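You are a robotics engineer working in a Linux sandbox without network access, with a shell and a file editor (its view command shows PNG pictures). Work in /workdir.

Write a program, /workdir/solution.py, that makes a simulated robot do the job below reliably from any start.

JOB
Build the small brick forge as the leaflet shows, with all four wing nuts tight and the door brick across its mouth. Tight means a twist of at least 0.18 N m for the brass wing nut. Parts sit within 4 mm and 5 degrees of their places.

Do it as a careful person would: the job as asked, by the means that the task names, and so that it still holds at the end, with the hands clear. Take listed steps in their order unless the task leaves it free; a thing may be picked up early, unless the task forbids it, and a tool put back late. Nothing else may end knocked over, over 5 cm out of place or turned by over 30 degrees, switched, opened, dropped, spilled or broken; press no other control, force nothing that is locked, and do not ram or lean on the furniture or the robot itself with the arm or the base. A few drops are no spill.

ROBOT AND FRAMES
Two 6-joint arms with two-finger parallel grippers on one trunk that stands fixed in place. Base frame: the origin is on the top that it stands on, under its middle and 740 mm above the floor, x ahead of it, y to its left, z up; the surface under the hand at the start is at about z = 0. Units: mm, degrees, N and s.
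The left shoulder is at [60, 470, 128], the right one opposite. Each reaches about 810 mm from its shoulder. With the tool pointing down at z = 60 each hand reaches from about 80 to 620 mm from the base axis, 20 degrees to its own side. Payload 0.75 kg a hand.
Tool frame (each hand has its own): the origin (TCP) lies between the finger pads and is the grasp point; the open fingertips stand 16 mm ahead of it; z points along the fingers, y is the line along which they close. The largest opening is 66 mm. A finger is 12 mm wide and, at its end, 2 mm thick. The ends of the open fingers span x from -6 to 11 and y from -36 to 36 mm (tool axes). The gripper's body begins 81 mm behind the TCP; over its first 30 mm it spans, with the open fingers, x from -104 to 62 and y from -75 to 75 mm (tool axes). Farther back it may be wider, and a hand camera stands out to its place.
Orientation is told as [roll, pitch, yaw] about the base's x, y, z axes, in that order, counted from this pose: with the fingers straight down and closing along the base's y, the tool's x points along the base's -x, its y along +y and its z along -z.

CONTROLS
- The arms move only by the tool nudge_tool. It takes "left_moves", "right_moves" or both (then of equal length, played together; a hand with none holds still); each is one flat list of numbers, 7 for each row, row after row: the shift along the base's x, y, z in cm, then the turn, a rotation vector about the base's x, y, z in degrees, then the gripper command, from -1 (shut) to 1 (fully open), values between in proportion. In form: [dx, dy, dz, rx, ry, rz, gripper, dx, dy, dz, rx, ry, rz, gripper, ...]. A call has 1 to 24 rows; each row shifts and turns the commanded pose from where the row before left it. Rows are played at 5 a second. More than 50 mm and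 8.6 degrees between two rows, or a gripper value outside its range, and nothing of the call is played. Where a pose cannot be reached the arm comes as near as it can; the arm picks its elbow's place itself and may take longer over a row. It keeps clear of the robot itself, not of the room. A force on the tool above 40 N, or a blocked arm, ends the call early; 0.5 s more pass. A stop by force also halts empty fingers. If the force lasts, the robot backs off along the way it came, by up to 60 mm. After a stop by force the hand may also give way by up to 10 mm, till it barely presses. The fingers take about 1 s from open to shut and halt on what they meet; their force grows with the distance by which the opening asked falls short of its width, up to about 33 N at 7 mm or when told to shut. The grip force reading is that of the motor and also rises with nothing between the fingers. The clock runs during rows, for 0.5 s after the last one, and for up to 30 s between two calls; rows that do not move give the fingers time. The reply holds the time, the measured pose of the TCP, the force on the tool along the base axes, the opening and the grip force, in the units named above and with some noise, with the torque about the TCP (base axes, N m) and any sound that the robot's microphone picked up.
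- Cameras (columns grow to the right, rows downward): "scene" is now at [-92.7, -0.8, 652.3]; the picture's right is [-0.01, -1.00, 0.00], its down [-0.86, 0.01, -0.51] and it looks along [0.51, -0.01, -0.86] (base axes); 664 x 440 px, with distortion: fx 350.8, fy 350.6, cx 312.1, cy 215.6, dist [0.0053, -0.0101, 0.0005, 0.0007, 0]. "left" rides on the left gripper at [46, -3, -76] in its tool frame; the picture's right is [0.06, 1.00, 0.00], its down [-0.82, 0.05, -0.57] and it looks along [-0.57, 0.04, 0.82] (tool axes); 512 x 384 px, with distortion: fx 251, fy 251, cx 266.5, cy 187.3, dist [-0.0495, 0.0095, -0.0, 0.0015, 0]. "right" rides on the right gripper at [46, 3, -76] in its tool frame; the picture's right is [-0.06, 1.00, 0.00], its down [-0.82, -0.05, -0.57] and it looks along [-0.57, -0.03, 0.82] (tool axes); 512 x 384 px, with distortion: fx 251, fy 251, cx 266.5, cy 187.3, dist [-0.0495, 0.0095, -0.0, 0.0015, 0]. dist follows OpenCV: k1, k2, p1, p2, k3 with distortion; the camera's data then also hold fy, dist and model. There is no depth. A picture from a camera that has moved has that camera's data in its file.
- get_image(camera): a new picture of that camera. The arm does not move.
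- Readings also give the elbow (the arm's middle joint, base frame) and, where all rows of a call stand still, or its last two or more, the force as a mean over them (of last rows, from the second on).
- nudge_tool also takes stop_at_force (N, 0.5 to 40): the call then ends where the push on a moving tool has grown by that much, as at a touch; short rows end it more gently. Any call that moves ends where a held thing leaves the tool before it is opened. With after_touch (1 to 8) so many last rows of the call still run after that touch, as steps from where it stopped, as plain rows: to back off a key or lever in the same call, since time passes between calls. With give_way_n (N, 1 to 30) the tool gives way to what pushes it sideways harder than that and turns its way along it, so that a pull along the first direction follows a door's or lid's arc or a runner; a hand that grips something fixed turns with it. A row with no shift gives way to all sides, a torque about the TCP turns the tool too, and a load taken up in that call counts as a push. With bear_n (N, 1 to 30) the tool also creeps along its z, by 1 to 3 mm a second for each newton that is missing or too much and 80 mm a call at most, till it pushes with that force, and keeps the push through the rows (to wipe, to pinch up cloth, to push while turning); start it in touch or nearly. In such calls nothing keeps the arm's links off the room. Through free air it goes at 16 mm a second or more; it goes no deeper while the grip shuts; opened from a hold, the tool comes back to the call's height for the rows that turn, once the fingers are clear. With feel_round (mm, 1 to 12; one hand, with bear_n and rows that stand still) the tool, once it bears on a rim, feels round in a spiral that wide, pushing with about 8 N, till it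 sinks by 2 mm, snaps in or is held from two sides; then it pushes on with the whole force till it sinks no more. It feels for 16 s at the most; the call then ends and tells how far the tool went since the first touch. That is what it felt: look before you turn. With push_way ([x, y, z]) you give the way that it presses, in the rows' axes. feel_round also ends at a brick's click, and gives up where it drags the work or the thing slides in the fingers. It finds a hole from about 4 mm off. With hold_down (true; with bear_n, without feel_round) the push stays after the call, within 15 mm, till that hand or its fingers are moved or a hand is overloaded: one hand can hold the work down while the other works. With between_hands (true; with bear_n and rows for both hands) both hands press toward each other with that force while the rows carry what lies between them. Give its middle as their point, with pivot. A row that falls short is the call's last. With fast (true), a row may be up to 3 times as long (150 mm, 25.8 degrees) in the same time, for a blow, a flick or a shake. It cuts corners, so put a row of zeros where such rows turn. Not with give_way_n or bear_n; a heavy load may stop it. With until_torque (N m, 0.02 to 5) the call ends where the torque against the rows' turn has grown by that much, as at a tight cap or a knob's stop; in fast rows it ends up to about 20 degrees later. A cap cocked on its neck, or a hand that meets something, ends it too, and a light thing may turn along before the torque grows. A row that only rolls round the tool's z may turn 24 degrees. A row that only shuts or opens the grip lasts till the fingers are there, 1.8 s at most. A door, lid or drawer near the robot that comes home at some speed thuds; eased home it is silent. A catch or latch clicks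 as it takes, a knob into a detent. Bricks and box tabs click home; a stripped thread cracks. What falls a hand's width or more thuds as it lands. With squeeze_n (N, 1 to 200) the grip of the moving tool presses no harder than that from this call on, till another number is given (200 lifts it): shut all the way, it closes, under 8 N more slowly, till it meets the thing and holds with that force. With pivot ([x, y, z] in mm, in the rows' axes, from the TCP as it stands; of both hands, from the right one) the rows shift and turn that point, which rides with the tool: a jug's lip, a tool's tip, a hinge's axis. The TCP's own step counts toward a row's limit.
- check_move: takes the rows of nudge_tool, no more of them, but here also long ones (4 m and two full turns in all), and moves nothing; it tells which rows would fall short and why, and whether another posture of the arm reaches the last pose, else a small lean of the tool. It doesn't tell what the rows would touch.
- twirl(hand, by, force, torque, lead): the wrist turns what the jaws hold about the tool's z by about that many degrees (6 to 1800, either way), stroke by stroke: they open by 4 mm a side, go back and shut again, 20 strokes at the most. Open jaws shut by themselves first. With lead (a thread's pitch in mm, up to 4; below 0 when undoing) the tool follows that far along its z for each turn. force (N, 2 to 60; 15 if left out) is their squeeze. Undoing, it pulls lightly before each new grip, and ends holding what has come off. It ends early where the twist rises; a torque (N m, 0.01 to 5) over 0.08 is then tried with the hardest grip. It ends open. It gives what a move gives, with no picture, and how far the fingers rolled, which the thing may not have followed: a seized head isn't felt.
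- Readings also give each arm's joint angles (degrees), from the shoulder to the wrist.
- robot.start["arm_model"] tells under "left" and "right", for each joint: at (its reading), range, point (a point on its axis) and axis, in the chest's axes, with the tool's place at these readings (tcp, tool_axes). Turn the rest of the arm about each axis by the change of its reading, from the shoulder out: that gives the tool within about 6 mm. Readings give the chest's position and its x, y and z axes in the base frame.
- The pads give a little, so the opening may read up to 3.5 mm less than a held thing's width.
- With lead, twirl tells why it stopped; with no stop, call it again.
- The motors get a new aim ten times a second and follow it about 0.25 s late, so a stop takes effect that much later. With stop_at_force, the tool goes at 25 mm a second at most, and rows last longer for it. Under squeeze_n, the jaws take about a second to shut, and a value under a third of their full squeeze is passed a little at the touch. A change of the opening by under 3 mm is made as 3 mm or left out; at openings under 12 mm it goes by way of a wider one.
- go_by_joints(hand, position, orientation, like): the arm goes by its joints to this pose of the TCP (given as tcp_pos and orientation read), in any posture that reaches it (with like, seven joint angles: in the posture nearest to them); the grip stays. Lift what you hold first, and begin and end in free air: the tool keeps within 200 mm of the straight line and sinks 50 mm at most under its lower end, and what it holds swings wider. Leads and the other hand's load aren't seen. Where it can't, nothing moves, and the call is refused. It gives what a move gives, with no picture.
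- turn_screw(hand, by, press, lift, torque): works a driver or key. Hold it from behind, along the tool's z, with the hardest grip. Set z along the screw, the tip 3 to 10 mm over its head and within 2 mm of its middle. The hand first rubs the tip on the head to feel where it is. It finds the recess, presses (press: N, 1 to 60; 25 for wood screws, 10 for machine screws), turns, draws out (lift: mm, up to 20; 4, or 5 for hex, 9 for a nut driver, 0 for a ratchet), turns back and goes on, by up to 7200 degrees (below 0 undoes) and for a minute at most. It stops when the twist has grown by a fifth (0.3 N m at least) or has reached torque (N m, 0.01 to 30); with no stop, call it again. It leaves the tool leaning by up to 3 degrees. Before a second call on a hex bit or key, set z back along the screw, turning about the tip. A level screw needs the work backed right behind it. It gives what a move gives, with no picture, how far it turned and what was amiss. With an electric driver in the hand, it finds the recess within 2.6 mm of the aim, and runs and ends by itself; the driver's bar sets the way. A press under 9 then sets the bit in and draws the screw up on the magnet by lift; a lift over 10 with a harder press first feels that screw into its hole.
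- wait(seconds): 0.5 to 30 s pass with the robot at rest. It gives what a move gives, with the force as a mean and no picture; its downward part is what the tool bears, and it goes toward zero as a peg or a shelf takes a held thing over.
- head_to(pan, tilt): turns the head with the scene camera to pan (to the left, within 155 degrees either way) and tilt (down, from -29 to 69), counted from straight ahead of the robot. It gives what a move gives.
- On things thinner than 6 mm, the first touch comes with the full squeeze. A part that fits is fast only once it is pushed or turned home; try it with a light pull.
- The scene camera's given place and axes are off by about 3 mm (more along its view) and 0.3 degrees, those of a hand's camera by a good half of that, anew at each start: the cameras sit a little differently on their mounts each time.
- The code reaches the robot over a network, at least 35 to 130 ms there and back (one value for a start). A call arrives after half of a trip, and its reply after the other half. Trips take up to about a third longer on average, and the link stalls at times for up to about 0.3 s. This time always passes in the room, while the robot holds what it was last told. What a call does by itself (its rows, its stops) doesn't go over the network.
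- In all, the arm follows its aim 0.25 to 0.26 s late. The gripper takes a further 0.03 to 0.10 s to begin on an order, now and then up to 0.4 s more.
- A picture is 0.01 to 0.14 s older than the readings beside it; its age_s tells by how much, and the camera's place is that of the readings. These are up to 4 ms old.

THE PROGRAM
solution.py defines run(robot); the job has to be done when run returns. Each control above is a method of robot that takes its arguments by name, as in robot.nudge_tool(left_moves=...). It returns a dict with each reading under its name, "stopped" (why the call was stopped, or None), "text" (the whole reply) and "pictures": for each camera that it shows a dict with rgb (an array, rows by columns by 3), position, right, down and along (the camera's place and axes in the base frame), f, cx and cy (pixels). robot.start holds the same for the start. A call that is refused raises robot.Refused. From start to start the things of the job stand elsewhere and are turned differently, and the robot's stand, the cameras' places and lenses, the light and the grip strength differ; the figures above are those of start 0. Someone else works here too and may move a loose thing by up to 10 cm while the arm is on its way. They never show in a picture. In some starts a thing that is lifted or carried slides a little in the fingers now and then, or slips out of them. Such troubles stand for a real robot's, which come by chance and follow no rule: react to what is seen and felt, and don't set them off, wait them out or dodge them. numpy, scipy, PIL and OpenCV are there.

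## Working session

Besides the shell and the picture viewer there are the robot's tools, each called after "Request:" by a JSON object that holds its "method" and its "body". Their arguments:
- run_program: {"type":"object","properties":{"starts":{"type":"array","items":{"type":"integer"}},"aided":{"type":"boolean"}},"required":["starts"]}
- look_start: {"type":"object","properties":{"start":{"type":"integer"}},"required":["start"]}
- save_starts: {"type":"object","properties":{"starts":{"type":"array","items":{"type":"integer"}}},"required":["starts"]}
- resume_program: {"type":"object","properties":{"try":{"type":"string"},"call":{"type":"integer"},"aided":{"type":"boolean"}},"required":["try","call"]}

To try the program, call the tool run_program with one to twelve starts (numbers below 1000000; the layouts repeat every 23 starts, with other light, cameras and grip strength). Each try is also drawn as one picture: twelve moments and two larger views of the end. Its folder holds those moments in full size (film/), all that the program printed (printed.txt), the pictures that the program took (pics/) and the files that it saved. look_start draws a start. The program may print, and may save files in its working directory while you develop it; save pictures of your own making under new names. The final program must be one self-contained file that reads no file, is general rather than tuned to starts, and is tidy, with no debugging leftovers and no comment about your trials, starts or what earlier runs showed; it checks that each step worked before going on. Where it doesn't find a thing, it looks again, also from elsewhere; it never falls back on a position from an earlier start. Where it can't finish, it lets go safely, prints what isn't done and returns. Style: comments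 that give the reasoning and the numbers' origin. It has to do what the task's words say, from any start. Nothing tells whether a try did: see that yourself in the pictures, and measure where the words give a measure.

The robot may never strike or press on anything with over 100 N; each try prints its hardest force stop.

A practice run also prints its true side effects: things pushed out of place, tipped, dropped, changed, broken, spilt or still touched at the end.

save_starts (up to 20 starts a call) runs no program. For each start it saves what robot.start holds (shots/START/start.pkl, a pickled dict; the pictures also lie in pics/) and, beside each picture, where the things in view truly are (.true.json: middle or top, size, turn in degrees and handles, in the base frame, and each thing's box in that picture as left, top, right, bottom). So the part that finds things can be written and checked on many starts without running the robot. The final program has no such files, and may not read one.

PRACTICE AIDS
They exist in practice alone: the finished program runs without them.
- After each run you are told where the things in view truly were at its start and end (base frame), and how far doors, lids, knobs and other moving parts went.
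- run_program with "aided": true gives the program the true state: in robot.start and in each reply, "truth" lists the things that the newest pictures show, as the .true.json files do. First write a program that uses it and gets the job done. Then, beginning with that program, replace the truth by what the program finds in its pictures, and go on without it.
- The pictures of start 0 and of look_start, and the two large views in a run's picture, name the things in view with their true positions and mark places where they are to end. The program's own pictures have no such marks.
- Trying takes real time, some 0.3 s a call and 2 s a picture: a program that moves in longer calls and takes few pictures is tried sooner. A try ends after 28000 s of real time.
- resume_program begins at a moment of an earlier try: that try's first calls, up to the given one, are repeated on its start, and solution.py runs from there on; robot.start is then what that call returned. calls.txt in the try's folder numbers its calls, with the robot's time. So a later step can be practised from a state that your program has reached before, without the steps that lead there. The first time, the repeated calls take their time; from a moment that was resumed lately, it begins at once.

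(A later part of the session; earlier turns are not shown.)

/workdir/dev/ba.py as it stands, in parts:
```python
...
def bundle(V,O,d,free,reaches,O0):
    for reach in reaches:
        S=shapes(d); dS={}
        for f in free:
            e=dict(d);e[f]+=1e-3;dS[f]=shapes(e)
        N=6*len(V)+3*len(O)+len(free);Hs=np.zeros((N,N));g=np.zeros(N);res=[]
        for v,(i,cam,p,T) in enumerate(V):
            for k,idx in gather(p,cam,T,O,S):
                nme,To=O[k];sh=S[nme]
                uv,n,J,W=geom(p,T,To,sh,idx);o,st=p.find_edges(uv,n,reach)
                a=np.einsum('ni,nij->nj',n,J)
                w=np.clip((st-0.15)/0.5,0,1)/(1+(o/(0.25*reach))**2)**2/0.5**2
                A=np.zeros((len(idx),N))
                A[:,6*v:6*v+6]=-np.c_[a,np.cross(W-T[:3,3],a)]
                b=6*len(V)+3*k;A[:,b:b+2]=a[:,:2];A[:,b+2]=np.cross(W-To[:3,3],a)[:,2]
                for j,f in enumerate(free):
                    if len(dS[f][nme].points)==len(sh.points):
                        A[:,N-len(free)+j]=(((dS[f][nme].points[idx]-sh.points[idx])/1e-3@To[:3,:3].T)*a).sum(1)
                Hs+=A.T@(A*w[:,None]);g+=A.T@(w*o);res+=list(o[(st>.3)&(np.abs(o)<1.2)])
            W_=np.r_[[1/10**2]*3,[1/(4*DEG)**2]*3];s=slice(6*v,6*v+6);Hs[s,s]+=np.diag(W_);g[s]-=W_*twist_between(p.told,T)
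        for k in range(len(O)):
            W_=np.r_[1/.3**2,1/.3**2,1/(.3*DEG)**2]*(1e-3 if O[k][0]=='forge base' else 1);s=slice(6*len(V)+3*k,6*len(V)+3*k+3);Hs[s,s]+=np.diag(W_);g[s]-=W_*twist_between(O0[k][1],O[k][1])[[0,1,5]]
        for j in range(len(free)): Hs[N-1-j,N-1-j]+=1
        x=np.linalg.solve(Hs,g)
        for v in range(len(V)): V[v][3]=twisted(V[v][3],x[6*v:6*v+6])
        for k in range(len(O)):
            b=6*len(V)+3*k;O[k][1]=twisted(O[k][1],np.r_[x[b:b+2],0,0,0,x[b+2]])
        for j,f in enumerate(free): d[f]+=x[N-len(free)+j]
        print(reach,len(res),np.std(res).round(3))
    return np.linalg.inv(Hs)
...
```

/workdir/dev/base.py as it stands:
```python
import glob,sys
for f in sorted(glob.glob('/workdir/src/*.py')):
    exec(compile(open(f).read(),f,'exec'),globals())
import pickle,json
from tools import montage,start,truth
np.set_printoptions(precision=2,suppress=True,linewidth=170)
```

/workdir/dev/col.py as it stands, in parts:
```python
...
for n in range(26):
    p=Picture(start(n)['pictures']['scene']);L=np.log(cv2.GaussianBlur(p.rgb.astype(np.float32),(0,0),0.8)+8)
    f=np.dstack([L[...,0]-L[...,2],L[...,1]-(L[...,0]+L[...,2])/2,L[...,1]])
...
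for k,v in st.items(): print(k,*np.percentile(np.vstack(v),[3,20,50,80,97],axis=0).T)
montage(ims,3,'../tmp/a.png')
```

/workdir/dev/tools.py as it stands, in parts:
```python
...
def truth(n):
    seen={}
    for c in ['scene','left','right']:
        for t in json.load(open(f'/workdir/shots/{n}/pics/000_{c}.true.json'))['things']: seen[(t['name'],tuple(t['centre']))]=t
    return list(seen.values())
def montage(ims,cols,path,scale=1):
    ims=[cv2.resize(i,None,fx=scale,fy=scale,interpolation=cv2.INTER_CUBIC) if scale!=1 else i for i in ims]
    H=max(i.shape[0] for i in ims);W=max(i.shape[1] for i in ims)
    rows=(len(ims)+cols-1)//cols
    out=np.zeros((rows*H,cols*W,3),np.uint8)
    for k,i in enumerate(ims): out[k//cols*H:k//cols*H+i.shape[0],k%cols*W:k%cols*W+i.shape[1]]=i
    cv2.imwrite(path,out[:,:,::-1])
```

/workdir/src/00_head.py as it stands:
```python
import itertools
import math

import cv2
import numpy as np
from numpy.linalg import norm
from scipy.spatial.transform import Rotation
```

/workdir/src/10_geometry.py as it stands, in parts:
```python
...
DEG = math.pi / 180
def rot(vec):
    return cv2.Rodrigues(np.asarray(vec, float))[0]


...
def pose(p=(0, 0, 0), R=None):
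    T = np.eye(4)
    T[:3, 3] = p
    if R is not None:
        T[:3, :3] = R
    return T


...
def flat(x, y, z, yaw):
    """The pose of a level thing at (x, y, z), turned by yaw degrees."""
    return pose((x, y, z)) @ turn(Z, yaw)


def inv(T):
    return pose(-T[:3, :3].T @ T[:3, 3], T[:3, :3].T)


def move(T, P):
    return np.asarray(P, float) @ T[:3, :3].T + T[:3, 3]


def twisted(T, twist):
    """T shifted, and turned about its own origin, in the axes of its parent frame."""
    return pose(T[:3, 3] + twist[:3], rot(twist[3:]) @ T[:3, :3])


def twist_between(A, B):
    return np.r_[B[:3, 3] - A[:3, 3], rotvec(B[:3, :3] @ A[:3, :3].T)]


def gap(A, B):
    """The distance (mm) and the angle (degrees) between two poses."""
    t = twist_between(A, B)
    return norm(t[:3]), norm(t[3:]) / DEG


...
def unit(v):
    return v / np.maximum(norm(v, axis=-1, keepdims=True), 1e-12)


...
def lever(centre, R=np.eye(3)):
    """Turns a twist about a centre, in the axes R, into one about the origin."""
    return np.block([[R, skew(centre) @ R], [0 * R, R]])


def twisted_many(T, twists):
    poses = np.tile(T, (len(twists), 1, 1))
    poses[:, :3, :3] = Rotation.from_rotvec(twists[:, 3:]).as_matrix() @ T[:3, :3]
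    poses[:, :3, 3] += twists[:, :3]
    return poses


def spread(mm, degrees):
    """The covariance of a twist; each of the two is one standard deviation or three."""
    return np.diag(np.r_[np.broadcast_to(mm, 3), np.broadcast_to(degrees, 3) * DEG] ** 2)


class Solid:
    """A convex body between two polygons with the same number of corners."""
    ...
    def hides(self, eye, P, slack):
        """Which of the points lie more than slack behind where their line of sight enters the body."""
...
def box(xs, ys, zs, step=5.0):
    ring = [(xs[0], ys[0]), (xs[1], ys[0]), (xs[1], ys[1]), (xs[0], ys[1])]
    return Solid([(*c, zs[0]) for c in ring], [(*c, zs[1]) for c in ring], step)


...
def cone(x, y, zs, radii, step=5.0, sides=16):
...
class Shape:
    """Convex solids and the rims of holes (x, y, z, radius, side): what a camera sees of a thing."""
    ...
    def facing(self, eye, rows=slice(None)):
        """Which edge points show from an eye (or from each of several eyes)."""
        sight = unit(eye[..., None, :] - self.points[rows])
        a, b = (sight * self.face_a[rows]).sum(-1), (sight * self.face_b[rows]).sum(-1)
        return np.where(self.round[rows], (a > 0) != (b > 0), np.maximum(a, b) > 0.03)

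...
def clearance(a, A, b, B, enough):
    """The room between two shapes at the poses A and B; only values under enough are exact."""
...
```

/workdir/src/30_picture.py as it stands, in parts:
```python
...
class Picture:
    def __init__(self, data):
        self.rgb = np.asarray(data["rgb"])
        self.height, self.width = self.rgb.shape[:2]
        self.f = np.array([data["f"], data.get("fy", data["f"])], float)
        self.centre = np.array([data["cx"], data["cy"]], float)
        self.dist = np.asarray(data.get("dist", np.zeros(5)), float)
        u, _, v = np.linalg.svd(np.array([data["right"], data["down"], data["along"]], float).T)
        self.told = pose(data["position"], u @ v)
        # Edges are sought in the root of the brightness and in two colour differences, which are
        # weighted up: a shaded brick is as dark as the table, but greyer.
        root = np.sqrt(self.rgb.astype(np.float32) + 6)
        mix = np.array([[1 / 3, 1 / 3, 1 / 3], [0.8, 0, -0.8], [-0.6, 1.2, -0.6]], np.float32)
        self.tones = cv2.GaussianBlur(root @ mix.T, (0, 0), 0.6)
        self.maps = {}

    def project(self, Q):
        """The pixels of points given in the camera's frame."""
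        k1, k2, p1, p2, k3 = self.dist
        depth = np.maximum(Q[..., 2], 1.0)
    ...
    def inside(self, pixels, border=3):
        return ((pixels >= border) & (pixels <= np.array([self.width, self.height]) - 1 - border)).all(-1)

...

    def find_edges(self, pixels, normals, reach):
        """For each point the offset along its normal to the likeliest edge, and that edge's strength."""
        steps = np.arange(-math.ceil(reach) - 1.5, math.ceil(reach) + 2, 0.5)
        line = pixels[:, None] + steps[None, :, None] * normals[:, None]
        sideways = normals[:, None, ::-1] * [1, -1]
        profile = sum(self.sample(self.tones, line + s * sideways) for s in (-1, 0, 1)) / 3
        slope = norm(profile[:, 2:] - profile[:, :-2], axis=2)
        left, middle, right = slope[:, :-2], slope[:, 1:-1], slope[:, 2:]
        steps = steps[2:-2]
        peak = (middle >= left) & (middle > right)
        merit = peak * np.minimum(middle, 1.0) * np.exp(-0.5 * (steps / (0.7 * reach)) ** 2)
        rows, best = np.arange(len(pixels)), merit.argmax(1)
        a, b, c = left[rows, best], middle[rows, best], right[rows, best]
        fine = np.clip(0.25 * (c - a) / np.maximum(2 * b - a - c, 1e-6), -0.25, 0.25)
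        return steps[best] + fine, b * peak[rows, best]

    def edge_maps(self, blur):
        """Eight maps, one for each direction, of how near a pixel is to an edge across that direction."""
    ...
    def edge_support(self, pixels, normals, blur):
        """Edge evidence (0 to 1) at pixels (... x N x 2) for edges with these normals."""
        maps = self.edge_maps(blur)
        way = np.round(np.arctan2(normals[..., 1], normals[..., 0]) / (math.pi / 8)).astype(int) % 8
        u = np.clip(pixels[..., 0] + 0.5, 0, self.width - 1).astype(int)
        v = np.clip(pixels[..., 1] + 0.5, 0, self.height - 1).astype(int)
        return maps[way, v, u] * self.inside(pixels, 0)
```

View /workdir/tmp/a.png

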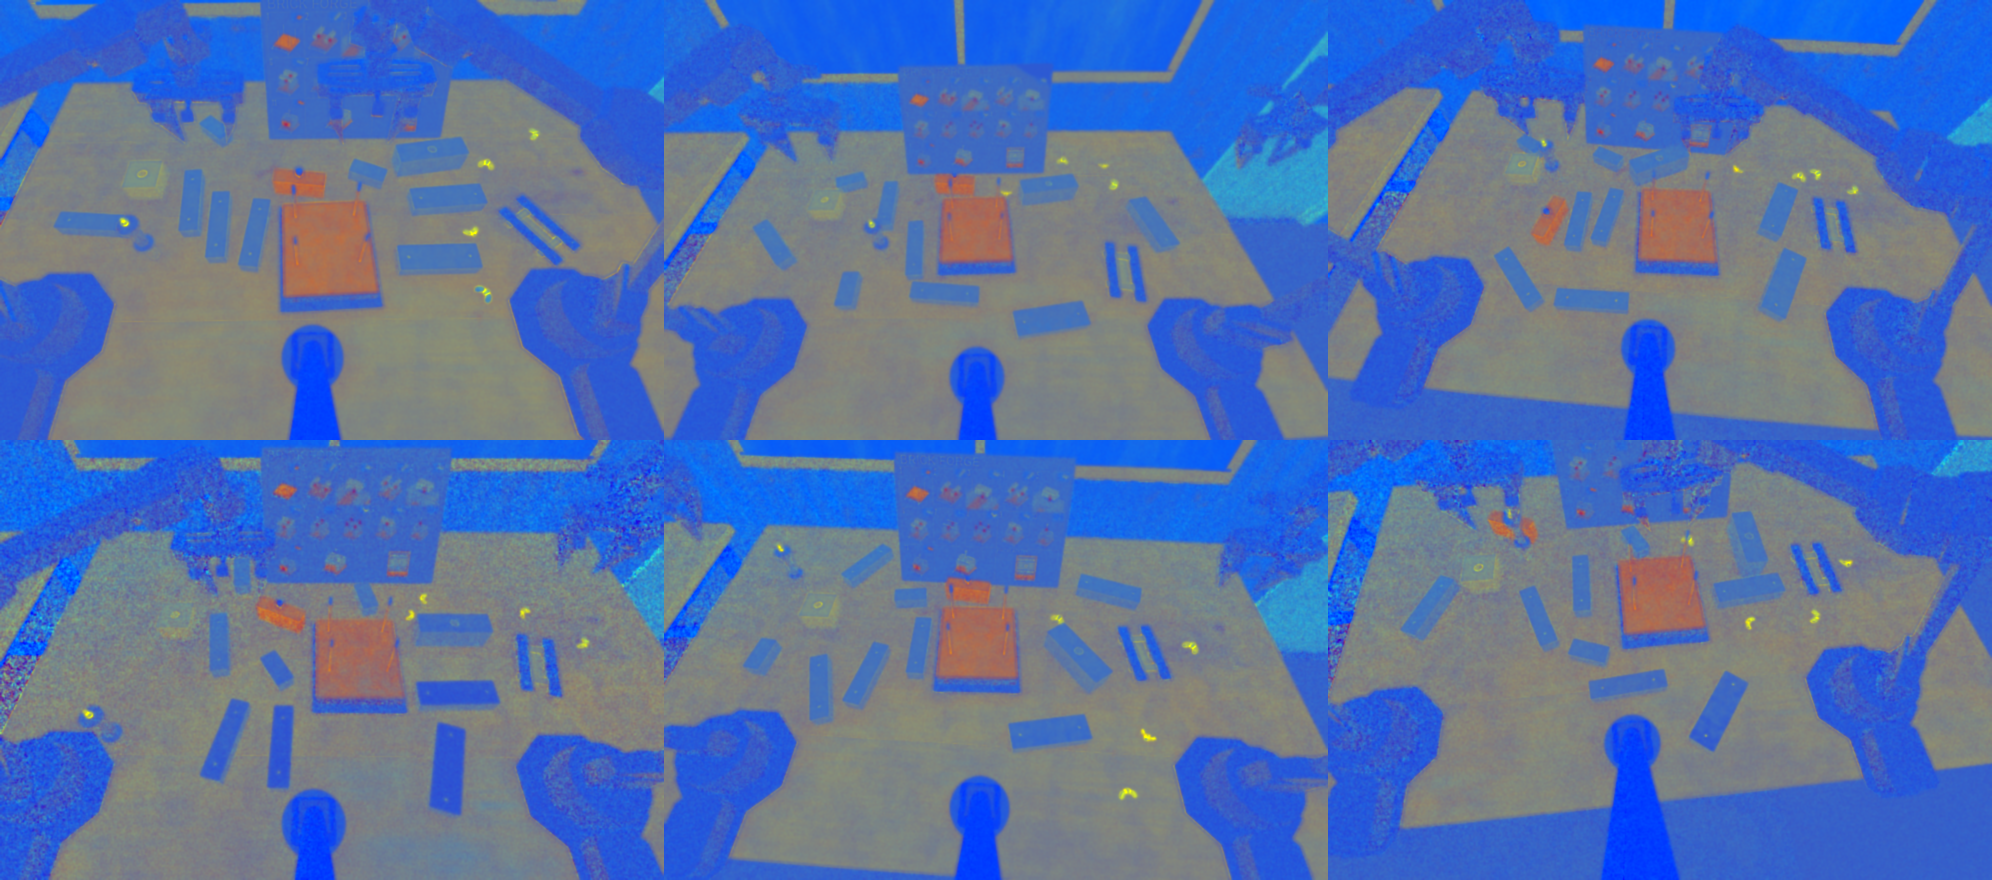

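```bash
cd /workdir && python3 - <<'EOF'
s=open('src/30_picture.py').read()
s=s.replace('''        self.maps = {}

    def project''','''        self.maps = {}
        self.colours = {}
        self.robot = np.zeros((self.height, self.width), np.uint8)  # 1 where the robot is in the way

    def project''')
s=s.replace('''    def find_edges(''','''    def pick(self, image, pixels, *layer):
        """The values of the nearest pixels; 0 outside the picture."""
        u = np.clip(pixels[..., 0] + 0.5, 0, self.width - 1).astype(int)
        v = np.clip(pixels[..., 1] + 0.5, 0, self.height - 1).astype(int)
        return image[(*layer, v, u)] * self.inside(pixels, 0)

    def clear(self, pixels):
        return self.inside(pixels) & (self.pick(self.robot, pixels) == 0)

    def paint(self, mask, Q, rim=0):
        """Marks the outline of a convex body, given by its corners in the camera's frame."""
        if Q[:, 2].max() > 20:
            hull = cv2.convexHull(np.round(self.project(Q)).astype(np.int32))
            cv2.fillConvexPoly(mask, hull, 1)
            cv2.polylines(mask, [hull], True, 1, 2 * rim + 1)

    def sort_colours(self, table_pixels):
        """Evidence (0 to 1) for each colour, judged against the table, which takes out the camera's cast."""
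        logs = np.log(cv2.GaussianBlur(self.rgb.astype(np.float32), (0, 0), 0.8) + 8)
        red, green, blue = logs.transpose(2, 0, 1)
        tints = np.dstack([red - blue, green - (red + blue) / 2, green])
        table = np.stack([self.pick(tints[..., i], table_pixels) for i in range(3)], 1)
        if len(table) > 20:
            tints -= np.median(table[table[:, 0] >= np.percentile(table[:, 0], 75) - 0.15], 0)
        else:
            tints -= [0.46, 0.07, 4.65]  # the table under ordinary light
        warm, yellow, light = tints.transpose(2, 0, 1)
        # Against the table, bricks and steel are 0.2 to 0.4 less warm, the red bricks 0.2 warmer
        # and 0.03 less yellow, brass 0.1 to 0.3 yellower; the table itself scatters by 0.04 and 0.01.
        grey = np.clip((-warm - 0.08) / 0.1, 0, 1)
        brass = np.clip((yellow - 0.045) / 0.05, 0, 1)
        reddish = np.clip((warm - 3 * yellow - 0.1) / 0.12, 0, 1) * (1 - brass) * (warm > 0)
        glint = np.clip((light - 0.4) / 0.2, 0, 1) * (cv2.dilate(brass, np.ones((7, 7))) > 0.9)
        self.colours = {"grey": grey, "red": reddish, "brass": np.maximum(brass, glint),
                        "dark": grey * np.clip((0.5 - light) / 0.4, 0, 1),
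                        "wood": (1 - grey) * (1 - reddish) * np.clip((light + 0.3) / 0.3, 0, 1)}

    def find_edges(''')
s=s[:s.index('        maps = self.edge_maps(blur)')]+'''        way = np.round(np.arctan2(normals[..., 1], normals[..., 0]) / (math.pi / 8)).astype(int) % 8
        return self.pick(self.edge_maps(blur), pixels, way)

    def outline(self, shape, poses, rows):
        """Pixels and normals of a shape's edge points, for one pose in the camera's frame or many."""
        R = np.swapaxes(poses[..., :3, :3], -1, -2)
        Q, D = shape.points[rows] @ R + poses[..., None, :3, 3], shape.tangents[rows] @ R
        along = unit(D[..., :2] * Q[..., 2:] - Q[..., :2] * D[..., 2:])
        return self.project(Q), along[..., ::-1] * [1, -1], Q
'''
open('src/30_picture.py','w').write(s)
EOF
cat > src/40_arm.py <<'EOF'
# ---------------------------------------------------------------------------
# An arm: its chain, its errors, its bulk, and moving it in spite of the joints' friction.
# Joint angles are in degrees and turn the same way for both arms.
# ---------------------------------------------------------------------------

# Link sizes as arm_model gives them.
UPPER_ARM, FOREARM, HAND = np.array([59.55, 0, 300.0]), 300.0, 199.7
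# The joints' ranges less some room for corrections. The elbow is straight at 11.2 degrees; the
# wrist stays bent one way, so that each pose has one posture and no path meets a singularity.
LOW = np.array([-150, -95, 19, -165, 18, -168.0])
HIGH = np.array([150, 67, 168, 165, 122, 168.0])
# A joint at rest starts to move once its aim lies this far off, and stops within SCATTER of where it should.
BAND = np.array([0.17, 0.72, 0.40, 0.15, 0.24, 0.20])
SCATTER = np.array([0.06, 0.18, 0.12, 0.06, 0.07, 0.07])
OPEN = 66.0


def chain(q):
    """The tool's pose from the shoulder, and each joint's axis and a point on it."""
    a = np.asarray(q) * DEG
    turret = rot(Z * a[0])
    elbow = turret @ rot(Y * a[1]) @ UPPER_ARM
    forearm = turret @ rot(Y * (a[1] + a[2] - math.pi / 2))
    wrist = elbow + FOREARM * forearm[:, 0]
    fork = forearm @ rot(X * a[3]) @ rot(Y * a[4])
    tool = pose(wrist + HAND * fork[:, 0], fork @ rot(X * a[5]) @ rot(Y * math.pi / 2))
    axes = np.array([Z, turret[:, 1], turret[:, 1], forearm[:, 0], fork[:, 1], fork[:, 0]])
    return tool, axes, np.array([0 * Z, 0 * Z, elbow, wrist, wrist, wrist])


def solve_chain(T):
    """The angles that bring the tool to a pose given from the shoulder; a straight arm if it is too far."""
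    wrist = T[:3, 3] - HAND * T[:3, 2]
    upper, crook = norm(UPPER_ARM), math.atan2(UPPER_ARM[0], UPPER_ARM[2])
    bend = math.acos(min(1, max(-1, (wrist @ wrist - upper ** 2 - FOREARM ** 2) / (2 * upper * FOREARM))))
    swing = math.atan2(wrist[1], wrist[0])
    lean = (math.atan2(math.hypot(wrist[0], wrist[1]), wrist[2]) - crook
            - math.atan2(FOREARM * math.sin(bend), upper + FOREARM * math.cos(bend)))
    M = (rot(Z * swing) @ rot(Y * (lean + bend + crook - math.pi / 2))).T @ T[:3, :3] @ rot(-Y * math.pi / 2)
    return np.array([swing, lean, bend + crook, math.atan2(M[1, 0], -M[2, 0]),
                     math.acos(min(1, max(-1, M[0, 0]))), math.atan2(M[0, 1], M[0, 2])]) / DEG


@functools.lru_cache(None)
def gripper(width):
    """The fingers, rail, camera, bracket and motor in the tool's frame, measured on pictures of a hand."""
    solids = [box((-32, 32), (-76, 76), (-112, -81), 9), box((32, 63), (-20, 20), (-110, -76), 9),
              box((-112, -32), (-29, 29), (-150, -101), 12), box((-36, 36), (-46, 46), (-190, -112), 15)]
    for s in (1, -1):
        def ring(x, y, z):
            return [(a * x, s * (width / 2 + b), z) for a, b in ((-1, y[0]), (1, y[0]), (1, y[1]), (-1, y[1]))]
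        solids += [Solid(ring(6, (0, 2.5), 16), ring(30, (3, 26), -52)), Solid(ring(30, (3, 26), -52), ring(30, (3, 36), -81), 9)]
    return Shape(solids)


def finger_outlines(width):
    """Convex clouds, in the tool's frame, that cover what the hand's camera sees of the fingers."""
    blade = [(6.7, -0.7, 16.8), (-4.5, -0.7, 16), (6.7, 2.5, 16.8), (12.5, 4, -31), (13.5, 27, -33), (-30, 5, -54), (-30, 40, -60)]
    knuckle = [(x, y, z) for x, z in ((17, -40), (28, -48), (28, -60), (18, -62)) for y in (4, 19)]
    root = [(x, y, z) for x, z in ((19, -58), (-30, -54), (-30, -72), (19, -70)) for y in (4.5, 28)]
    return [(np.array(cloud) + Y * width / 2) * [1, s, 1] for cloud in (blade, knuckle, root) for s in (1, -1)]


class Trouble(Exception):
    """A step did not come off as planned."""


class Arm:
    ERRORS = 18  # joint offsets, the shoulder's twist, and a twist of the tool that fades as the arm moves on

    def __init__(self, robot, side):
        self.robot, self.side = robot, side
        self.shoulder = np.array([60.0, 470.0 if side == "left" else -470.0, 128.0])
        self.offsets, self.mounting, self.drift = np.zeros(6), np.zeros(6), np.zeros(6)
        self.at = None  # where these errors lie in the world's state
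        self.read(robot.start)
        self.aim = self.q.copy()
        self.bias = np.zeros(6)  # the middle of each joint's dead band, off its aim: the load's doing
        self.opening = OPEN
        self.load = None

    def read(self, reply):
        R = Rotation.from_euler("xyz", reply[self.side + "_orientation"], degrees=True).as_matrix()
        self.set_told(pose(reply[self.side + "_tcp_pos"], R @ np.diag([-1.0, 1, -1])))
        self.width = reply[self.side + "_width"]
        self.reply = reply

    def set_told(self, T):
        self.told = T
        self.q = solve_chain(pose(-self.shoulder) @ T)

    def root(self):
        return twisted(pose(self.shoulder), self.mounting)

    def tool_at(self, q):
        """Where the tool truly is when the joints read q."""
        return twisted(self.root() @ chain(q + self.offsets)[0], self.drift)

    @property
    def T(self):
        return self.tool_at(self.q)

    def angles_for(self, T):
        return solve_chain(inv(self.root()) @ twisted(T, -self.drift)) - self.offsets

    def reach(self, T):
        """The readings at which the tool is truly at T, or None where it cannot get there."""
        q = self.angles_for(T)
        return q if (q > LOW).all() and (q < HIGH).all() and q[2] + self.offsets[2] > LOW[2] - 4 else None

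    def joint_twists(self, q):
        """The tool's twist about the origin for one degree of each joint."""
        _, axes, points = chain(q + self.offsets)
        root = self.root()
        axes = axes @ root[:3, :3].T
        return np.vstack([np.cross(move(root, points), axes).T, axes.T]) * DEG

    def slopes(self, size):
        J = np.zeros((6, size))
        J[:, self.at] = np.hstack([self.joint_twists(self.q), lever(self.shoulder), lever(self.T[:3, 3])])
        return J

    def correct(self, step):
        self.offsets, self.mounting, self.drift = np.split(np.r_[self.offsets, self.mounting, self.drift] + step, 3)

    def balls(self, q):
        """The middles of balls of 45 mm radius that cover the upper arm, forearm and wrist."""
        tool, _, points = chain(q)
        elbow, wrist = points[2], points[3]
        return self.shoulder + np.vstack([np.linspace(0.4 * elbow, elbow, 4), np.linspace(elbow, wrist, 8)[1:],
                                          wrist + 45 * tool[:3, 2]])

    def call(self, name, **arguments):
        reply = getattr(self.robot, name)(**arguments)
        self.read(reply)
        return reply

    def play(self, aims, pace=40.0, rests=1, **options):
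        """Takes the joints' aim through a list of angles, at most pace mm a row. Returns why it stopped early."""
        rows, here = [], self.aim
        for aim in aims:
            far, angle = np.max([gap(chain(here + (aim - here) * s)[0], chain(here + (aim - here) * (s + 0.1))[0])
                                 for s in (0, 0.45, 0.9)], 0) * 10
            rolling = np.abs(aim - here)[:5].max() < 1e-6
            count = max(1, math.ceil(far / pace), math.ceil(angle / (20 if rolling else min(7.8, pace / 3))))
            poses = [chain(q)[0] for q in np.linspace(here, aim, count + 1)]
            rows += [twist_between(a, b) / [10, 10, 10, DEG, DEG, DEG] for a, b in zip(poses, poses[1:])]
            here = aim
        rows += [np.zeros(6)] * rests
        self.aim = here
        for first in range(0, len(rows), 24):
            moves = [float(v) for row in rows[first:first + 24] for v in (*row, 2 * self.opening / OPEN - 1)]
            stopped = self.call("nudge_tool", **{self.side + "_moves": moves}, **options)["stopped"]
            if stopped:
                self.aim = self.q.copy()  # after a stop the robot goes on from where the arm is
                return stopped
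        return None

    def follow(self, path, pace=40.0, free=True):
        """Leads the joints along a list of angles, each with its aim ahead by its dead band."""
        start = here = self.q
        aims, lead = [], np.zeros(6)
        for q in path:
            last_lead, lead = lead, np.clip((q - here) / 0.04, -1, 1) * BAND
            if np.abs(lead - last_lead).max() > 0.2 and pace < 20:
                aims.append(here + self.bias + lead)
            aims.append(q + self.bias + lead)
            here = q
        stopped = self.play(aims, pace)
        if stopped:
            raise Trouble(f"the {self.side} arm was stopped: {stopped}")
        if free:  # a joint that has moved stands at the edge of its band, which shows where the band lies
            moved = (np.abs(lead) == BAND) & (np.abs(self.q - (path[-2] if len(path) > 1 else start)) > 0.12)
            stuck = (np.abs(lead) == BAND) & ~moved
            self.bias = np.where(moved, self.aim - self.q - lead, self.bias)
            self.bias = np.clip(self.bias + stuck * (0.6 * (here - self.q) + 0.15 * lead), -3, 3)

    def miss(self, goal, point):
        """The twist from the tool to a goal, told at a point of the tool's frame."""
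        return twist_between(self.T @ pose(point), goal @ pose(point))

    def settle(self, goal, slack, point=(0, 0, 0), tries=8):
        """Brings the tool to a pose. slack is the miss that is just allowed at the point, for each
        part of a twist (mm, degrees). Returns the miss as a multiple of the slack."""
        weights = 1 / (np.asarray(slack, float) * [1, 1, 1, DEG, DEG, DEG])
        for attempt in range(tries + 1):
            miss = weights * self.miss(goal, point)
            if np.abs(miss).max() < 1 or attempt == tries:
                return np.abs(miss).max()
            J = weights[:, None] * lever(-move(self.T, point)) @ self.joint_twists(self.q)
            # Each joint that is moved adds its own scatter, so only those are moved that earn it.
            best, step = np.inf, None
            for chosen in itertools.islice(itertools.product((False, True), repeat=6), 1, None):
                chosen = np.array(chosen)
                part = np.linalg.lstsq(J[:, chosen], miss, rcond=None)[0]
                cost = ((miss - J[:, chosen] @ part) ** 2).sum() + ((J * SCATTER)[:, chosen] ** 2).sum() + (part ** 2).sum() / 50
                if cost < best:
                    best, step = cost, np.zeros(6)
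                    step[chosen] = part
            self.follow([self.q + step])

    def line(self, goal, step=12.0):
        """The angles along a straight line from the tool to a pose."""
        here = self.T
        twist = twist_between(here, goal)
        count = max(1, math.ceil(max(norm(twist[:3]), 200 * norm(twist[3:])) / step))
        return [self.angles_for(twisted(here, twist * (i + 1) / count)) for i in range(count)]

    def set_opening(self, width):
        self.opening = min(OPEN, max(0.0, width))
        self.play([], rests=2)
EOF
cat > src/50_world.py <<'EOF'
# ---------------------------------------------------------------------------
# What is where. One Kalman filter holds the poses of all things together with the errors of the
# cameras and arms, so every picture of a known thing also calibrates the arm that took it.
# ---------------------------------------------------------------------------

# The head's post and the feet of the two arms.
FIXTURES = Shape([cone(8, -3, (0, 25), (55, 55), 20), cone(0, 0, (25, 200), (34, 34), 20), cone(0, 0, (200, 640), (34, 34), 20)]
                 + [s for y in (470, -470) for s in (cone(60, y, (0, 20), (112, 112), 20), cone(60, y, (20, 150), (80, 75), 20),
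                                                     box((-160, 0), (y - 60, y + 60), (0, 90), 20))])
ARM_DRIFT, HEAD_DRIFT = spread(0.5, 0.1), spread(0.5, 0.05)
ON_TABLE = np.array([1, 1, 0.03, 0.03, 0.03, 1])  # a thing that lies on something is unsure only along it


class Node:
    """A thing or a camera. Its pose is kept in the frame of what carries it: the table, the base or an arm."""

    def __init__(self, kind=None, local=None, parent=None):
        self.kind, self.local, self.parent = kind, local, parent
        self.shape = kind and kind.shape
        self.at = None
        self.unsure = False  # has to be searched for before its edges can be followed
        self.doubts = 0  # pictures in a row that should have shown it and did not
        self.built_in = False

    @property
    def T(self):
        return self.local if self.parent is None else self.parent.T @ self.local

    def slopes(self, size):
        """How the pose, as a twist about the origin, changes with the world's state."""
        J = np.zeros((6, size)) if self.parent is None else self.parent.slopes(size)
        J[:, self.at] = lever(self.T[:3, 3], np.eye(3) if self.parent is None else self.parent.T[:3, :3])
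        return J

    def correct(self, step):
        if self.local is not None:
            self.local = twisted(self.local, step)


class World:
    def __init__(self, robot):
        self.robot = robot
        self.random = np.random.default_rng(0)
        self.arms = [Arm(robot, side) for side in ("left", "right")]
        self.head = Node(local=np.eye(4))
        self.eyes = {"scene": Node(local=np.eye(4), parent=self.head)}
        self.mounts, self.last_view = {}, {}
        for arm in self.arms:
            self.mounts[arm.side] = inv(arm.told) @ Picture(robot.start["pictures"][arm.side]).told
            self.eyes[arm.side] = Node(local=self.mounts[arm.side], parent=arm)
        self.things = [Node(kind) for kind in KINDS for _ in range(kind.count)]
        self.base = self.things[0]
        self.nodes = [*self.arms, self.head, *self.eyes.values(), *self.things]
        self.size = 0
        for node in self.nodes:
            node.at = slice(self.size, self.size + getattr(node, "ERRORS", 6))
            self.size = node.at.stop
        self.P = np.zeros((self.size, self.size))
        self.reset(self.eyes["scene"], spread((3, 3, 4), 0.3))
        for arm in self.arms:
            joints = np.diag(np.square([1.5, 0.8, 0.8, 3.0, 1.5, 2.5]))
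            self.reset(arm, block_diag(joints, spread(3, (0.35, 0.35, 0)), ARM_DRIFT))
            self.reset(self.eyes[arm.side], spread((1.5, 1.5, 2.5), 0.18))

    def reset(self, node, covariance):
        self.P[node.at], self.P[:, node.at] = 0, 0
        self.P[node.at, node.at] = covariance

    def set(self, thing, T, covariance, parent=None):
        """Starts a thing afresh at a pose, which is unsure by a covariance in its parent's axes."""
        thing.parent, thing.local = parent, T if parent is None else inv(parent.T) @ T
        thing.unsure, thing.doubts = True, 0
        self.reset(thing, covariance)

    def set_down(self, thing, T, mm, degrees, parent=None):
        self.set(thing, T, spread(mm, degrees) * ON_TABLE ** 2, parent)

    def lose(self, thing):
        thing.local, thing.parent, thing.built_in = None, None, False

    def known(self, kind=None):
        return [t for t in self.things if t.local is not None and kind in (None, t.kind)]

    def correct(self, step):
        for node in self.nodes:
            node.correct(step[node.at])

    def take(self, camera):
        """A new picture, with the robot masked out and the colours sorted."""
        picture = Picture(self.robot.get_image(camera=camera)["pictures"][camera])
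        picture.eye = eye = self.eyes[camera]
        far, angle = gap(self.last_view.get(camera, np.eye(4)), picture.told)
        self.last_view[camera] = picture.told
        if camera == "scene":
            self.head.local = picture.told
            self.reset(self.head, HEAD_DRIFT)
        else:
            # What the arm's model leaves unexplained holds for about a hand's length of travel.
            arm, kept = eye.parent, math.exp(-(far + 3 * angle) / 200)
            arm.set_told(picture.told @ inv(self.mounts[camera]))
            arm.drift = arm.drift * kept
            at = slice(arm.at.stop - 6, arm.at.stop)
            self.P[at] *= kept
            self.P[:, at] *= kept
            self.P[at, at] += (1 - kept ** 2) * ARM_DRIFT
        into = inv(eye.T)
        for arm in self.arms:
            if arm is eye.parent:
                for cloud in finger_outlines(arm.width):
                    picture.paint(picture.robot, move(inv(eye.local), cloud), 4)
                continue
            cube = 38 * np.array(list(itertools.product((1, -1), repeat=3)))
            bodies = [ball + cube for ball in arm.balls(arm.q)] + [move(arm.T, s.corners) for s in gripper(OPEN).solids]
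            for corners in bodies:
                if move(into, corners)[:, 2].min() > 20:
                    picture.paint(picture.robot, move(into, corners), 3)
        grid = np.mgrid[4:picture.width:12, 4:picture.height:12].reshape(2, -1).T.astype(float)
        table = self.on_plane(picture, grid, 0)
        bare = (np.abs(table[:, 0] - 330) < 330) & (np.abs(table[:, 1]) < 620) & picture.clear(grid)
        picture.sort_colours(grid[bare & (picture.pick(self.covered(picture), grid) == 0)])
        return picture

    def on_plane(self, picture, pixels, z):
        T = picture.eye.T
        rays = picture.rays(pixels) @ T[:3, :3].T
        return T[:3, 3] + rays * ((z - T[2, 3]) / np.minimum(rays[:, 2], -1e-3))[:, None]

    def covered(self, picture):
        """A mask of the pixels that known things account for."""
        mask, into = np.zeros_like(picture.robot), inv(picture.eye.T)
        for shape, T in [(FIXTURES, np.eye(4))] + [(t.shape, t.T) for t in self.known()]:
            for solid in shape.solids:
                Q = move(into @ T, solid.corners)
                if Q[:, 2].min() > 5:
                    picture.paint(mask, Q, 1)
        return mask

    def showing(self, picture, placed):
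        """For each (shape, pose), the edge points that the picture should show, thinned to about 3 px apart."""
        camera, found = picture.eye.T, []
        for shape, T in placed:
            rows = np.flatnonzero(shape.facing(move(inv(T), camera[:3, 3])))
            Q = move(inv(camera) @ T, shape.points[rows])
            pixels = picture.project(Q)
            good = picture.clear(pixels) & (Q[:, 2] > 20)
            _, firsts = np.unique(pixels[good] // 3 @ [1, 1000], return_index=True)
            found.append(rows[good][np.sort(firsts)])
        points = np.vstack([move(T, shape.points[rows]) for (shape, T), rows in zip(placed, found)])
        hidden = np.zeros(len(points), bool)
        sight = unit(points - camera[:3, 3])
        for shape, T in [(FIXTURES, np.eye(4))] + [(t.shape, t.T) for t in self.known()] + placed[:len(placed) == 1]:
            middle = move(T, shape.middle) - camera[:3, 3]
            near = np.flatnonzero((middle @ middle - (sight @ middle) ** 2 < shape.radius ** 2) & ~hidden)
            eye, local = move(inv(T), camera[:3, 3]), move(inv(T), points[near])
            for solid in shape.solids if len(near) else ():
                hidden[near] |= solid.hides(eye, local, 0.7)
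        return [rows[~h] for rows, h in zip(found, np.split(hidden, np.cumsum([len(rows) for rows in found])))]

    def support(self, picture, shape, T, rows):
        """The share of these edge points at which the picture has an edge."""
        pixels, normals, _ = picture.outline(shape, inv(picture.eye.T) @ T, rows)
        offsets, strengths = picture.find_edges(pixels, normals, 1.5)
        return float(((np.abs(offsets) < 1.1) & (strengths > 0.2)).mean())

    def score(self, picture, kind, poses, rows, blur):
        """How well a kind of thing fits the picture at each of many poses: by its edges, and a little by its colour."""
        poses = inv(picture.eye.T) @ poses
        pixels, normals, _ = picture.outline(kind.shape, poses, rows)
        eyes = -np.einsum("nji,nj->ni", poses[:, :3, :3], poses[:, :3, 3])
        shown = kind.shape.facing(eyes, rows) & picture.clear(pixels)
        edges = (picture.edge_support(pixels, normals, blur) * shown).sum(1) / (shown.sum(1) + 0.1 * len(rows))
        return edges + 0.4 * self.tint(picture, kind, poses)

    def tint(self, picture, kind, poses):
        """The share of a thing's core that has its colour, for poses in the camera's frame."""
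        pixels = picture.project(kind.core @ np.swapaxes(poses[..., :3, :3], -1, -2) + poses[..., None, :3, 3])
        clear = picture.clear(pixels)
        return (picture.pick(picture.colours[kind.colour], pixels) * clear).sum(-1) / (clear.sum(-1) + 1)

    def search(self, picture, placed, centre, covariance, pixels, count):
        """The twist about a centre, drawn from a covariance, that best lays some (kind, pose, rows) on the
        picture. Rounds of guesses close in on it while the edges are sharpened from a blur of so many pixels."""
        root = np.linalg.cholesky(covariance + 1e-12 * np.eye(6))
        total = sum(len(rows) for _, _, rows in placed)
        placed = [(kind, T, rows[::math.ceil(total / (70 + 20 * len(placed)))]) for kind, T, rows in placed]
        guesses = np.vstack([np.zeros(6), self.random.normal(size=(count, 6))])
        for blur in [b for b in (10, 6, 6, 3, 3) if b <= max(3, 0.7 * pixels)] + [1.5, 1.5]:
            moves = twisted_many(pose(centre), guesses @ root.T) @ pose(-centre)
            scores = sum(len(rows) * self.score(picture, kind, moves @ T, rows, blur) for kind, T, rows in placed)
            scores = scores / sum(len(rows) for _, _, rows in placed) - 0.003 * (guesses ** 2).sum(1)
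            best = guesses[np.argsort(-scores)[:max(8, count // 60)]]
            jitter = self.random.multivariate_normal(np.zeros(6), 0.4 * np.cov(best.T) + 1e-4 * np.eye(6), max(60, count // 4))
            guesses = np.vstack([best, best[self.random.integers(0, len(best), len(jitter))] + jitter])
        return root @ best[0]

    def fit(self, picture, things):
        """Corrects the state from the edges of these things. Returns the support of each that was in view."""
        eye = picture.eye
        rows = dict(zip(things, self.showing(picture, [(t.shape, t.T) for t in things]))) if things else {}
        things = sorted((t for t in things if len(rows[t]) >= 12), key=lambda t: -len(rows[t]))
        if not things:
            return {}
        total = np.zeros(self.size)
        # How unsure the best seen thing is against the camera tells whether a search has to come first.
        lead = things[0]
        centre = move(lead.T, lead.shape.points[rows[lead]].mean(0))
        J = lever(-centre) @ (lead.slopes(self.size) - eye.slopes(self.size))
        S = J @ self.P @ J.T + spread(0.01, 0.001)
        unsure = math.sqrt(np.trace(S[:3, :3]) + np.trace(S[3:, 3:]) * lead.shape.radius ** 2 / 3)
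        pixels = unsure * picture.f[0] / norm(centre - eye.T[:3, 3])
        if pixels > 2.5:
            placed = [(t.kind, t.T, rows[t]) for t in things[:8]]
            total = self.P @ J.T @ np.linalg.solve(S, self.search(picture, placed, centre, S, pixels, 2500 if pixels > 8 else 600))
            self.correct(total)
        supports = {}
        for reach in (4, 3, 2, None, 2, 1.5):
            if reach in (4, None):
                rows = dict(zip(things, self.showing(picture, [(t.shape, t.T) for t in things])))
                things = [t for t in things if len(rows[t]) >= 12]
            if reach is None:  # things that do not fit are not where they were thought to be
                supports = {t: self.support(picture, t.shape, t.T, rows[t]) for t in things}
                things = [t for t in things if supports[t] > 0.45]
            if not things:
                self.correct(-total)
                return supports
            if reach:
                H, g = self.weigh_edges(picture, things, rows, reach)
                gain = np.eye(self.size) + self.P @ H
                step = np.linalg.solve(gain, self.P @ g - total)
                self.correct(step)
                total = total + step
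        self.P = np.linalg.solve(gain, self.P)
        self.P = (self.P + self.P.T) / 2
        for thing in things:
            thing.unsure = False
        return supports

    def weigh_edges(self, picture, things, rows, reach):
        """The normal equations that the edges found within reach pixels give for the state."""
        camera, of_eye = picture.eye.T, picture.eye.slopes(self.size)
        H, g = np.zeros((self.size, self.size)), np.zeros(self.size)
        for thing in things:
            pixels, normals, Q = picture.outline(thing.shape, inv(camera) @ thing.T, rows[thing])
            offsets, strengths = picture.find_edges(pixels, normals, reach)
            weights = np.clip((strengths - 0.15) / 0.5, 0, 1) / (1 + (offsets / (0.25 * reach)) ** 2) ** 2 / 0.5 ** 2
            points = move(camera, Q)
            centre = points.mean(0)
            pull = np.einsum("ni,nij->nj", normals, picture.slopes(Q)) @ camera[:3, :3].T
            A = np.c_[pull, np.cross(points - centre, pull)]
            own = A.T @ (A * weights[:, None])
            # Shading shifts all edges of a thing alike, by about 0.25 px, however many there are.
            shift = 0.25 * Q[:, 2].mean() / picture.f[0]
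            damp = np.linalg.inv(np.eye(6) + own @ spread(shift, shift / thing.shape.radius / DEG))
            J = lever(-centre) @ (thing.slopes(self.size) - of_eye)
            H += J.T @ damp @ own @ J
            g += J.T @ damp @ A.T @ (weights * offsets)
        return H, g

    def look(self, camera):
        """Takes a picture and learns from all known things in it. The picture keeps their supports."""
        picture = self.take(camera)
        here = picture.eye.T[:3, 3]
        # The edges of a thing under 14 px in radius blur into one another; paper and wood are not measured exactly.
        things = [t for t in self.known() if t.kind not in (LEAFLET, HOLDER)
                  and t.shape.radius * picture.f[0] / norm(t.T[:3, 3] - here) > 14]
        unsure = [t for t in things if t.unsure]
        picture.supports = self.fit(picture, [t for t in things if not t.unsure])
        for thing in sorted(unsure, key=lambda t: -t.shape.radius):
            picture.supports.update(self.fit(picture, [thing]))
        for thing, support in picture.supports.items():
            thing.doubts = 0 if support > 0.45 else thing.doubts + 1
        return picture

    def candidates(self, picture, kind, rest, free, near, radius):
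        """Places where a thing of this kind may lie in this way, each with its merit."""
        v, u = np.nonzero((picture.colours[kind.colour] > 0.6) & free)
        if len(u) < 4:
            return []
        middle = move(rest, kind.core.mean(0))
        spots = self.on_plane(picture, np.c_[u, v][self.random.integers(0, len(u), 30000)], middle[2])
        spots = spots[(norm(spots[:, :2] - near[:2], axis=1) < radius) & (spots[:, 0] > -80)][:10000]
        twists = np.c_[spots - middle, np.zeros((len(spots), 2)), self.random.uniform(-math.pi, math.pi, len(spots))]
        if not len(spots):
            return []
        if kind is LEAFLET:  # it faces the robot
            twists[:, 5] /= 12
        twists[:, :2] += self.random.normal(size=(len(spots), 2)) * (0.3 * kind.shape.radius if kind is NUT else 1)
        poses = twisted_many(pose(middle), twists) @ pose(-middle) @ rest
        into = inv(picture.eye.T)
        poses = poses[np.argsort(-self.tint(picture, kind, into @ poses))[:2500]]
        rows = np.arange(len(kind.shape.points))
        rows = np.sort(self.random.permutation(rows)[:110])
        size = kind.shape.radius * picture.f[0] / np.median(norm(spots - picture.eye.T[:3, 3], axis=1))
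        poses = poses[np.argsort(-self.score(picture, kind, poses, rows, 6 if size > 60 else 3))]
        found = []
        while len(poses) and len(found) < 2 * kind.count + 3:
            T, centre = poses[0], move(poses[0], kind.shape.middle)
            apart = np.abs(move(poses[0], kind.shape.corners[:6]) - move_many(poses, kind.shape.corners[:6])).max((1, 2))
            poses = poses[(apart > 0.5 * kind.shape.radius) & ((kind is BASE) | (kind is NUT) | (norm(poses[:, :3, 3] - T[:3, 3], axis=1) > 20))]
            wide = spread(2 + 0.06 * kind.shape.radius, 12 if kind is NUT else 5) * np.array([1, 1, 0, 0, 0, 1])
            twist = self.search(picture, [(kind, T, np.arange(len(kind.shape.points)))], centre, wide, 0.12 * size, 240)
            T = twisted(pose(centre), twist) @ pose(-centre) @ T
            found.append((self.merit(picture, kind, T), kind, T))
        return found

    def merit(self, picture, kind, T):
        rows = self.showing(picture, [(kind.shape, T)])[0]
        whole = kind.shape.facing(move(inv(T), picture.eye.T[:3, 3])).sum()
        tint = self.tint(picture, kind, inv(picture.eye.T) @ T)
        if len(rows) < 10 or tint < 0.35:
            return 0.0
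        return self.support(picture, kind.shape, T, rows) * len(rows) / (len(rows) + 0.06 * whole) + 0.15 * (tint - 1)

    def detect(self, picture, kinds, near=(300, 0), radius=800, usual=True):
        """Looks for the missing things of these kinds within a radius of a place, and returns those found."""
        free = (self.covered(picture) | picture.robot) == 0
        options = [option for kind in kinds if len(self.known(kind)) < kind.count
                   for rest in kind.rests[:1 if usual else None]
                   for option in self.candidates(picture, kind, rest, free, np.array(near), radius)]
        found = []
        for merit, kind, T in sorted(options, key=lambda option: -option[0]):
            missing = [t for t in self.things if t.kind is kind and t.local is None]
            taken = any(clearance(kind.shape, T, t.shape, t.T, 1) < -5 or gap(T, t.T)[0] < 12 for t in self.known())
            if merit > 0.5 and missing and not taken:
                self.set_down(missing[0], T, 3, 4)
                found.append(missing[0])
        for thing in found:
            if thing.kind not in (LEAFLET, HOLDER):
                self.fit(picture, [thing])
        return found

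    def spot_nuts(self, picture):
        """From afar a wing nut is just a speck of brass; how it lies is left to a closer look."""
        brass = (picture.colours["brass"] > 0.7) & ((self.covered(picture) | picture.robot) == 0)
        _, labels = cv2.connectedComponents(cv2.dilate(brass.astype(np.uint8), np.ones((3, 3))))
        specks = [np.argwhere((labels == i) & brass)[:, ::-1] for i in range(1, labels.max() + 1)]
        for pixels in sorted(specks, key=lambda s: -len(s)):
            spot = self.on_plane(picture, pixels.mean(0, keepdims=True), 6)[0]
            area = len(pixels) * (norm(spot - picture.eye.T[:3, 3]) / picture.f[0]) ** 2  # 150 to 400 mm2 for a whole nut
            missing = [t for t in self.things if t.kind is NUT and t.local is None]
            if (missing and 50 < area < 1200 and -60 < spot[0] < 760 and abs(spot[1]) < 740
                    and all(norm(t.T[:2, 3] - spot[:2]) > 25 for t in self.known(NUT))):
                self.set_down(missing[0], flat(*spot[:2], 0, 0), 5, 5)
                missing[0].sketchy = True
EOF
python3 - <<'EOF'
s=open('/workdir/src/10_geometry.py').read()
s=s.replace('''def twisted(T, twist):''','''def move_many(poses, P):
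    return P @ np.swapaxes(poses[..., :3, :3], -1, -2) + poses[..., None, :3, 3]


def twisted(T, twist):''')
open('/workdir/src/10_geometry.py','w').write(s)
s=open('/workdir/src/50_world.py').read()
s=s.replace("picture.project(kind.core @ np.swapaxes(poses[..., :3, :3], -1, -2) + poses[..., None, :3, 3])","picture.project(move_many(poses, kind.core))")
s=s.replace('''        self.built_in = False

''','''        self.sketchy = False  # only its place is known, not how it lies
        self.built_in = False

''').replace("thing.unsure, thing.doubts = True, 0","thing.unsure, thing.sketchy, thing.doubts = True, False, 0")
s=s.replace("if t.kind not in (LEAFLET, HOLDER)\n","if t.kind not in (LEAFLET, HOLDER) and not t.sketchy\n")
open('/workdir/src/50_world.py','w').write(s)
open('/workdir/src/00_head.py','w').write('''import functools
import itertools
import math

import cv2
import numpy as np
from numpy.linalg import norm
from scipy.linalg import block_diag
from scipy.spatial.transform import Rotation

''')
EOF
cat > dev/viz.py <<'EOF'
def overlay(world,p,k=1.5,gamma=0.7):
    im=cv2.resize((255*(p.rgb/255.)**gamma).astype(np.uint8),None,fx=k,fy=k,interpolation=cv2.INTER_CUBIC)
    cs,_=cv2.findContours(cv2.resize(p.robot,None,fx=k,fy=k,interpolation=cv2.INTER_NEAREST),cv2.RETR_LIST,cv2.CHAIN_APPROX_SIMPLE);cv2.drawContours(im,cs,-1,(0,160,255),1)
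    th=world.known()
    for t,rows in zip(th,world.showing(p,[(t.shape,t.T) for t in th]) if th else []):
        if not len(rows): continue
        uv,n,_=p.outline(t.shape,inv(p.eye.T)@t.T,rows);o,st=p.find_edges(uv,n,1.5)
        for u,g in zip(uv,(np.abs(o)<1.1)&(st>.2)): cv2.circle(im,tuple(np.round(((u+.5)*k-.5)*16).astype(int)),14,(0,255,0) if g else (255,0,0),-1,cv2.LINE_AA,4)
    return im
NAMES={'forge base':BASE,'wall brick':WALL,'roof brick':ROOF,'short brick':SHORT,'clamp strap':STRAP,'door brick':DOOR,'burner brick':SOCKET,'gas burner':BURNER,'brass wing nut':NUT}
def true_pose(t):
    k=NAMES[t['name']];c=t['centre'];y=t['yaw']
    if k is BASE: return flat(c[0],c[1],0,y+90)@pose((22,0,0))
    if k is NUT: return flat(c[0],c[1],0,y)@pose((0,1.3,0))@NUT_LYING
    return flat(c[0],c[1],0,y+90*(k is WALL))@k.rests[0]
EOF
cat > dev/t_detect.py <<'EOF'
from base import *
exec(open('viz.py').read())
import time
class R:
    def __init__(s,st): s.start=st
    def get_image(s,camera): return {'pictures':s.pics}
ims=[]
for n in map(int,sys.argv[1:]):
    r=R(start(n));r.pics=r.start['pictures'];w=World(r);t0=time.time()
    p=w.take('scene');w.detect(p,[BASE,LEAFLET])
    for _ in range(2): w.detect(p,[k for k in KINDS if k is not NUT])
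    w.spot_nuts(p);dt=time.time()-t0
    tr=[(NAMES[t['name']],true_pose(t)) for t in truth(n)];out=[]
    for t in w.known():
        if t.kind in(LEAFLET,HOLDER,NUT): continue
        d=min([norm(T[:2,3]-t.T[:2,3]) for k,T in tr if k is t.kind]+[999])
        if d>12 or (t.kind is BASE and gap(t.T,tr[[k for k,_ in tr].index(BASE)][1])[1]>3): out.append(('WRONG',t.kind.name,t.T[:2,3].round().tolist()))
    print(n,round(dt,1),'missing',[(k.name,k.count-len(w.known(k))) for k in KINDS if len(w.known(k))<k.count],out)
    ims.append(overlay(w,p,1))
montage(ims[:9],3,'../tmp/a.png')
EOF
cd dev && python3 t_detect.py 0 1 2 3 4 5 6 7 8
```

```text
0 3.8 missing [('base', 1), ('leaflet', 1), ('holder', 1), ('wall brick', 1), ('wing nut', 1), ('burner', 1), ('door brick', 1)] [('WRONG', 'short brick', [268.0, 432.0]), ('WRONG', 'short brick', [286.0, 251.0])]
1 3.7 missing [('base', 1), ('leaflet', 1), ('holder', 1), ('wing nut', 1), ('burner', 1), ('door brick', 1)] [('WRONG', 'wall brick', [212.0, -107.0]), ('WRONG', 'short brick', [140.0, 179.0]), ('WRONG', 'short brick', [267.0, 335.0]), ('WRONG', 'roof brick', [594.0, -441.0])]
2 3.2 missing [('base', 1), ('holder', 1), ('roof brick', 1), ('wing nut', 3), ('burner', 1)] [('WRONG', 'burner brick', [658.0, 249.0])]
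3 2.8 missing [('base', 1), ('leaflet', 1), ('holder', 1), ('wing nut', 1), ('burner', 1), ('door brick', 1)] [('WRONG', 'wall brick', [-44.0, -11.0]), ('WRONG', 'wall brick', [843.0, -576.0]), ('WRONG', 'strap', [377.0, -753.0]), ('WRONG', 'strap', [377.0, -791.0]), ('WRONG', 'burner brick', [300.0, 736.0])]
4 3.0 missing [('leaflet', 1), ('holder', 1), ('wall brick', 2), ('wing nut', 3), ('burner', 1)] [('WRONG', 'short brick', [122.0, 178.0])]
5 2.7 missing [('base', 1), ('leaflet', 1), ('holder', 1), ('wall brick', 1), ('burner', 1), ('door brick', 1)] [('WRONG', 'short brick', [127.0, 260.0]), ('WRONG', 'burner brick', [332.0, 728.0])]
6 3.6 missing [('base', 1), ('leaflet', 1), ('holder', 1), ('wall brick', 1), ('wing nut', 1)] [('WRONG', 'short brick', [92.0, 87.0]), ('WRONG', 'short brick', [155.0, 319.0]), ('WRONG', 'burner brick', [-58.0, -11.0])]
7 3.2 missing [('base', 1), ('leaflet', 1), ('holder', 1), ('wing nut', 2), ('burner', 1)] [('WRONG', 'wall brick', [-66.0, -9.0]), ('WRONG', 'short brick', [341.0, 458.0]), ('WRONG', 'burner brick', [343.0, 739.0])]
8 3.3 missing [('base', 1), ('holder', 1), ('roof brick', 2), ('burner brick', 1), ('burner', 1)] [('WRONG', 'short brick', [256.0, 505.0])]
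```

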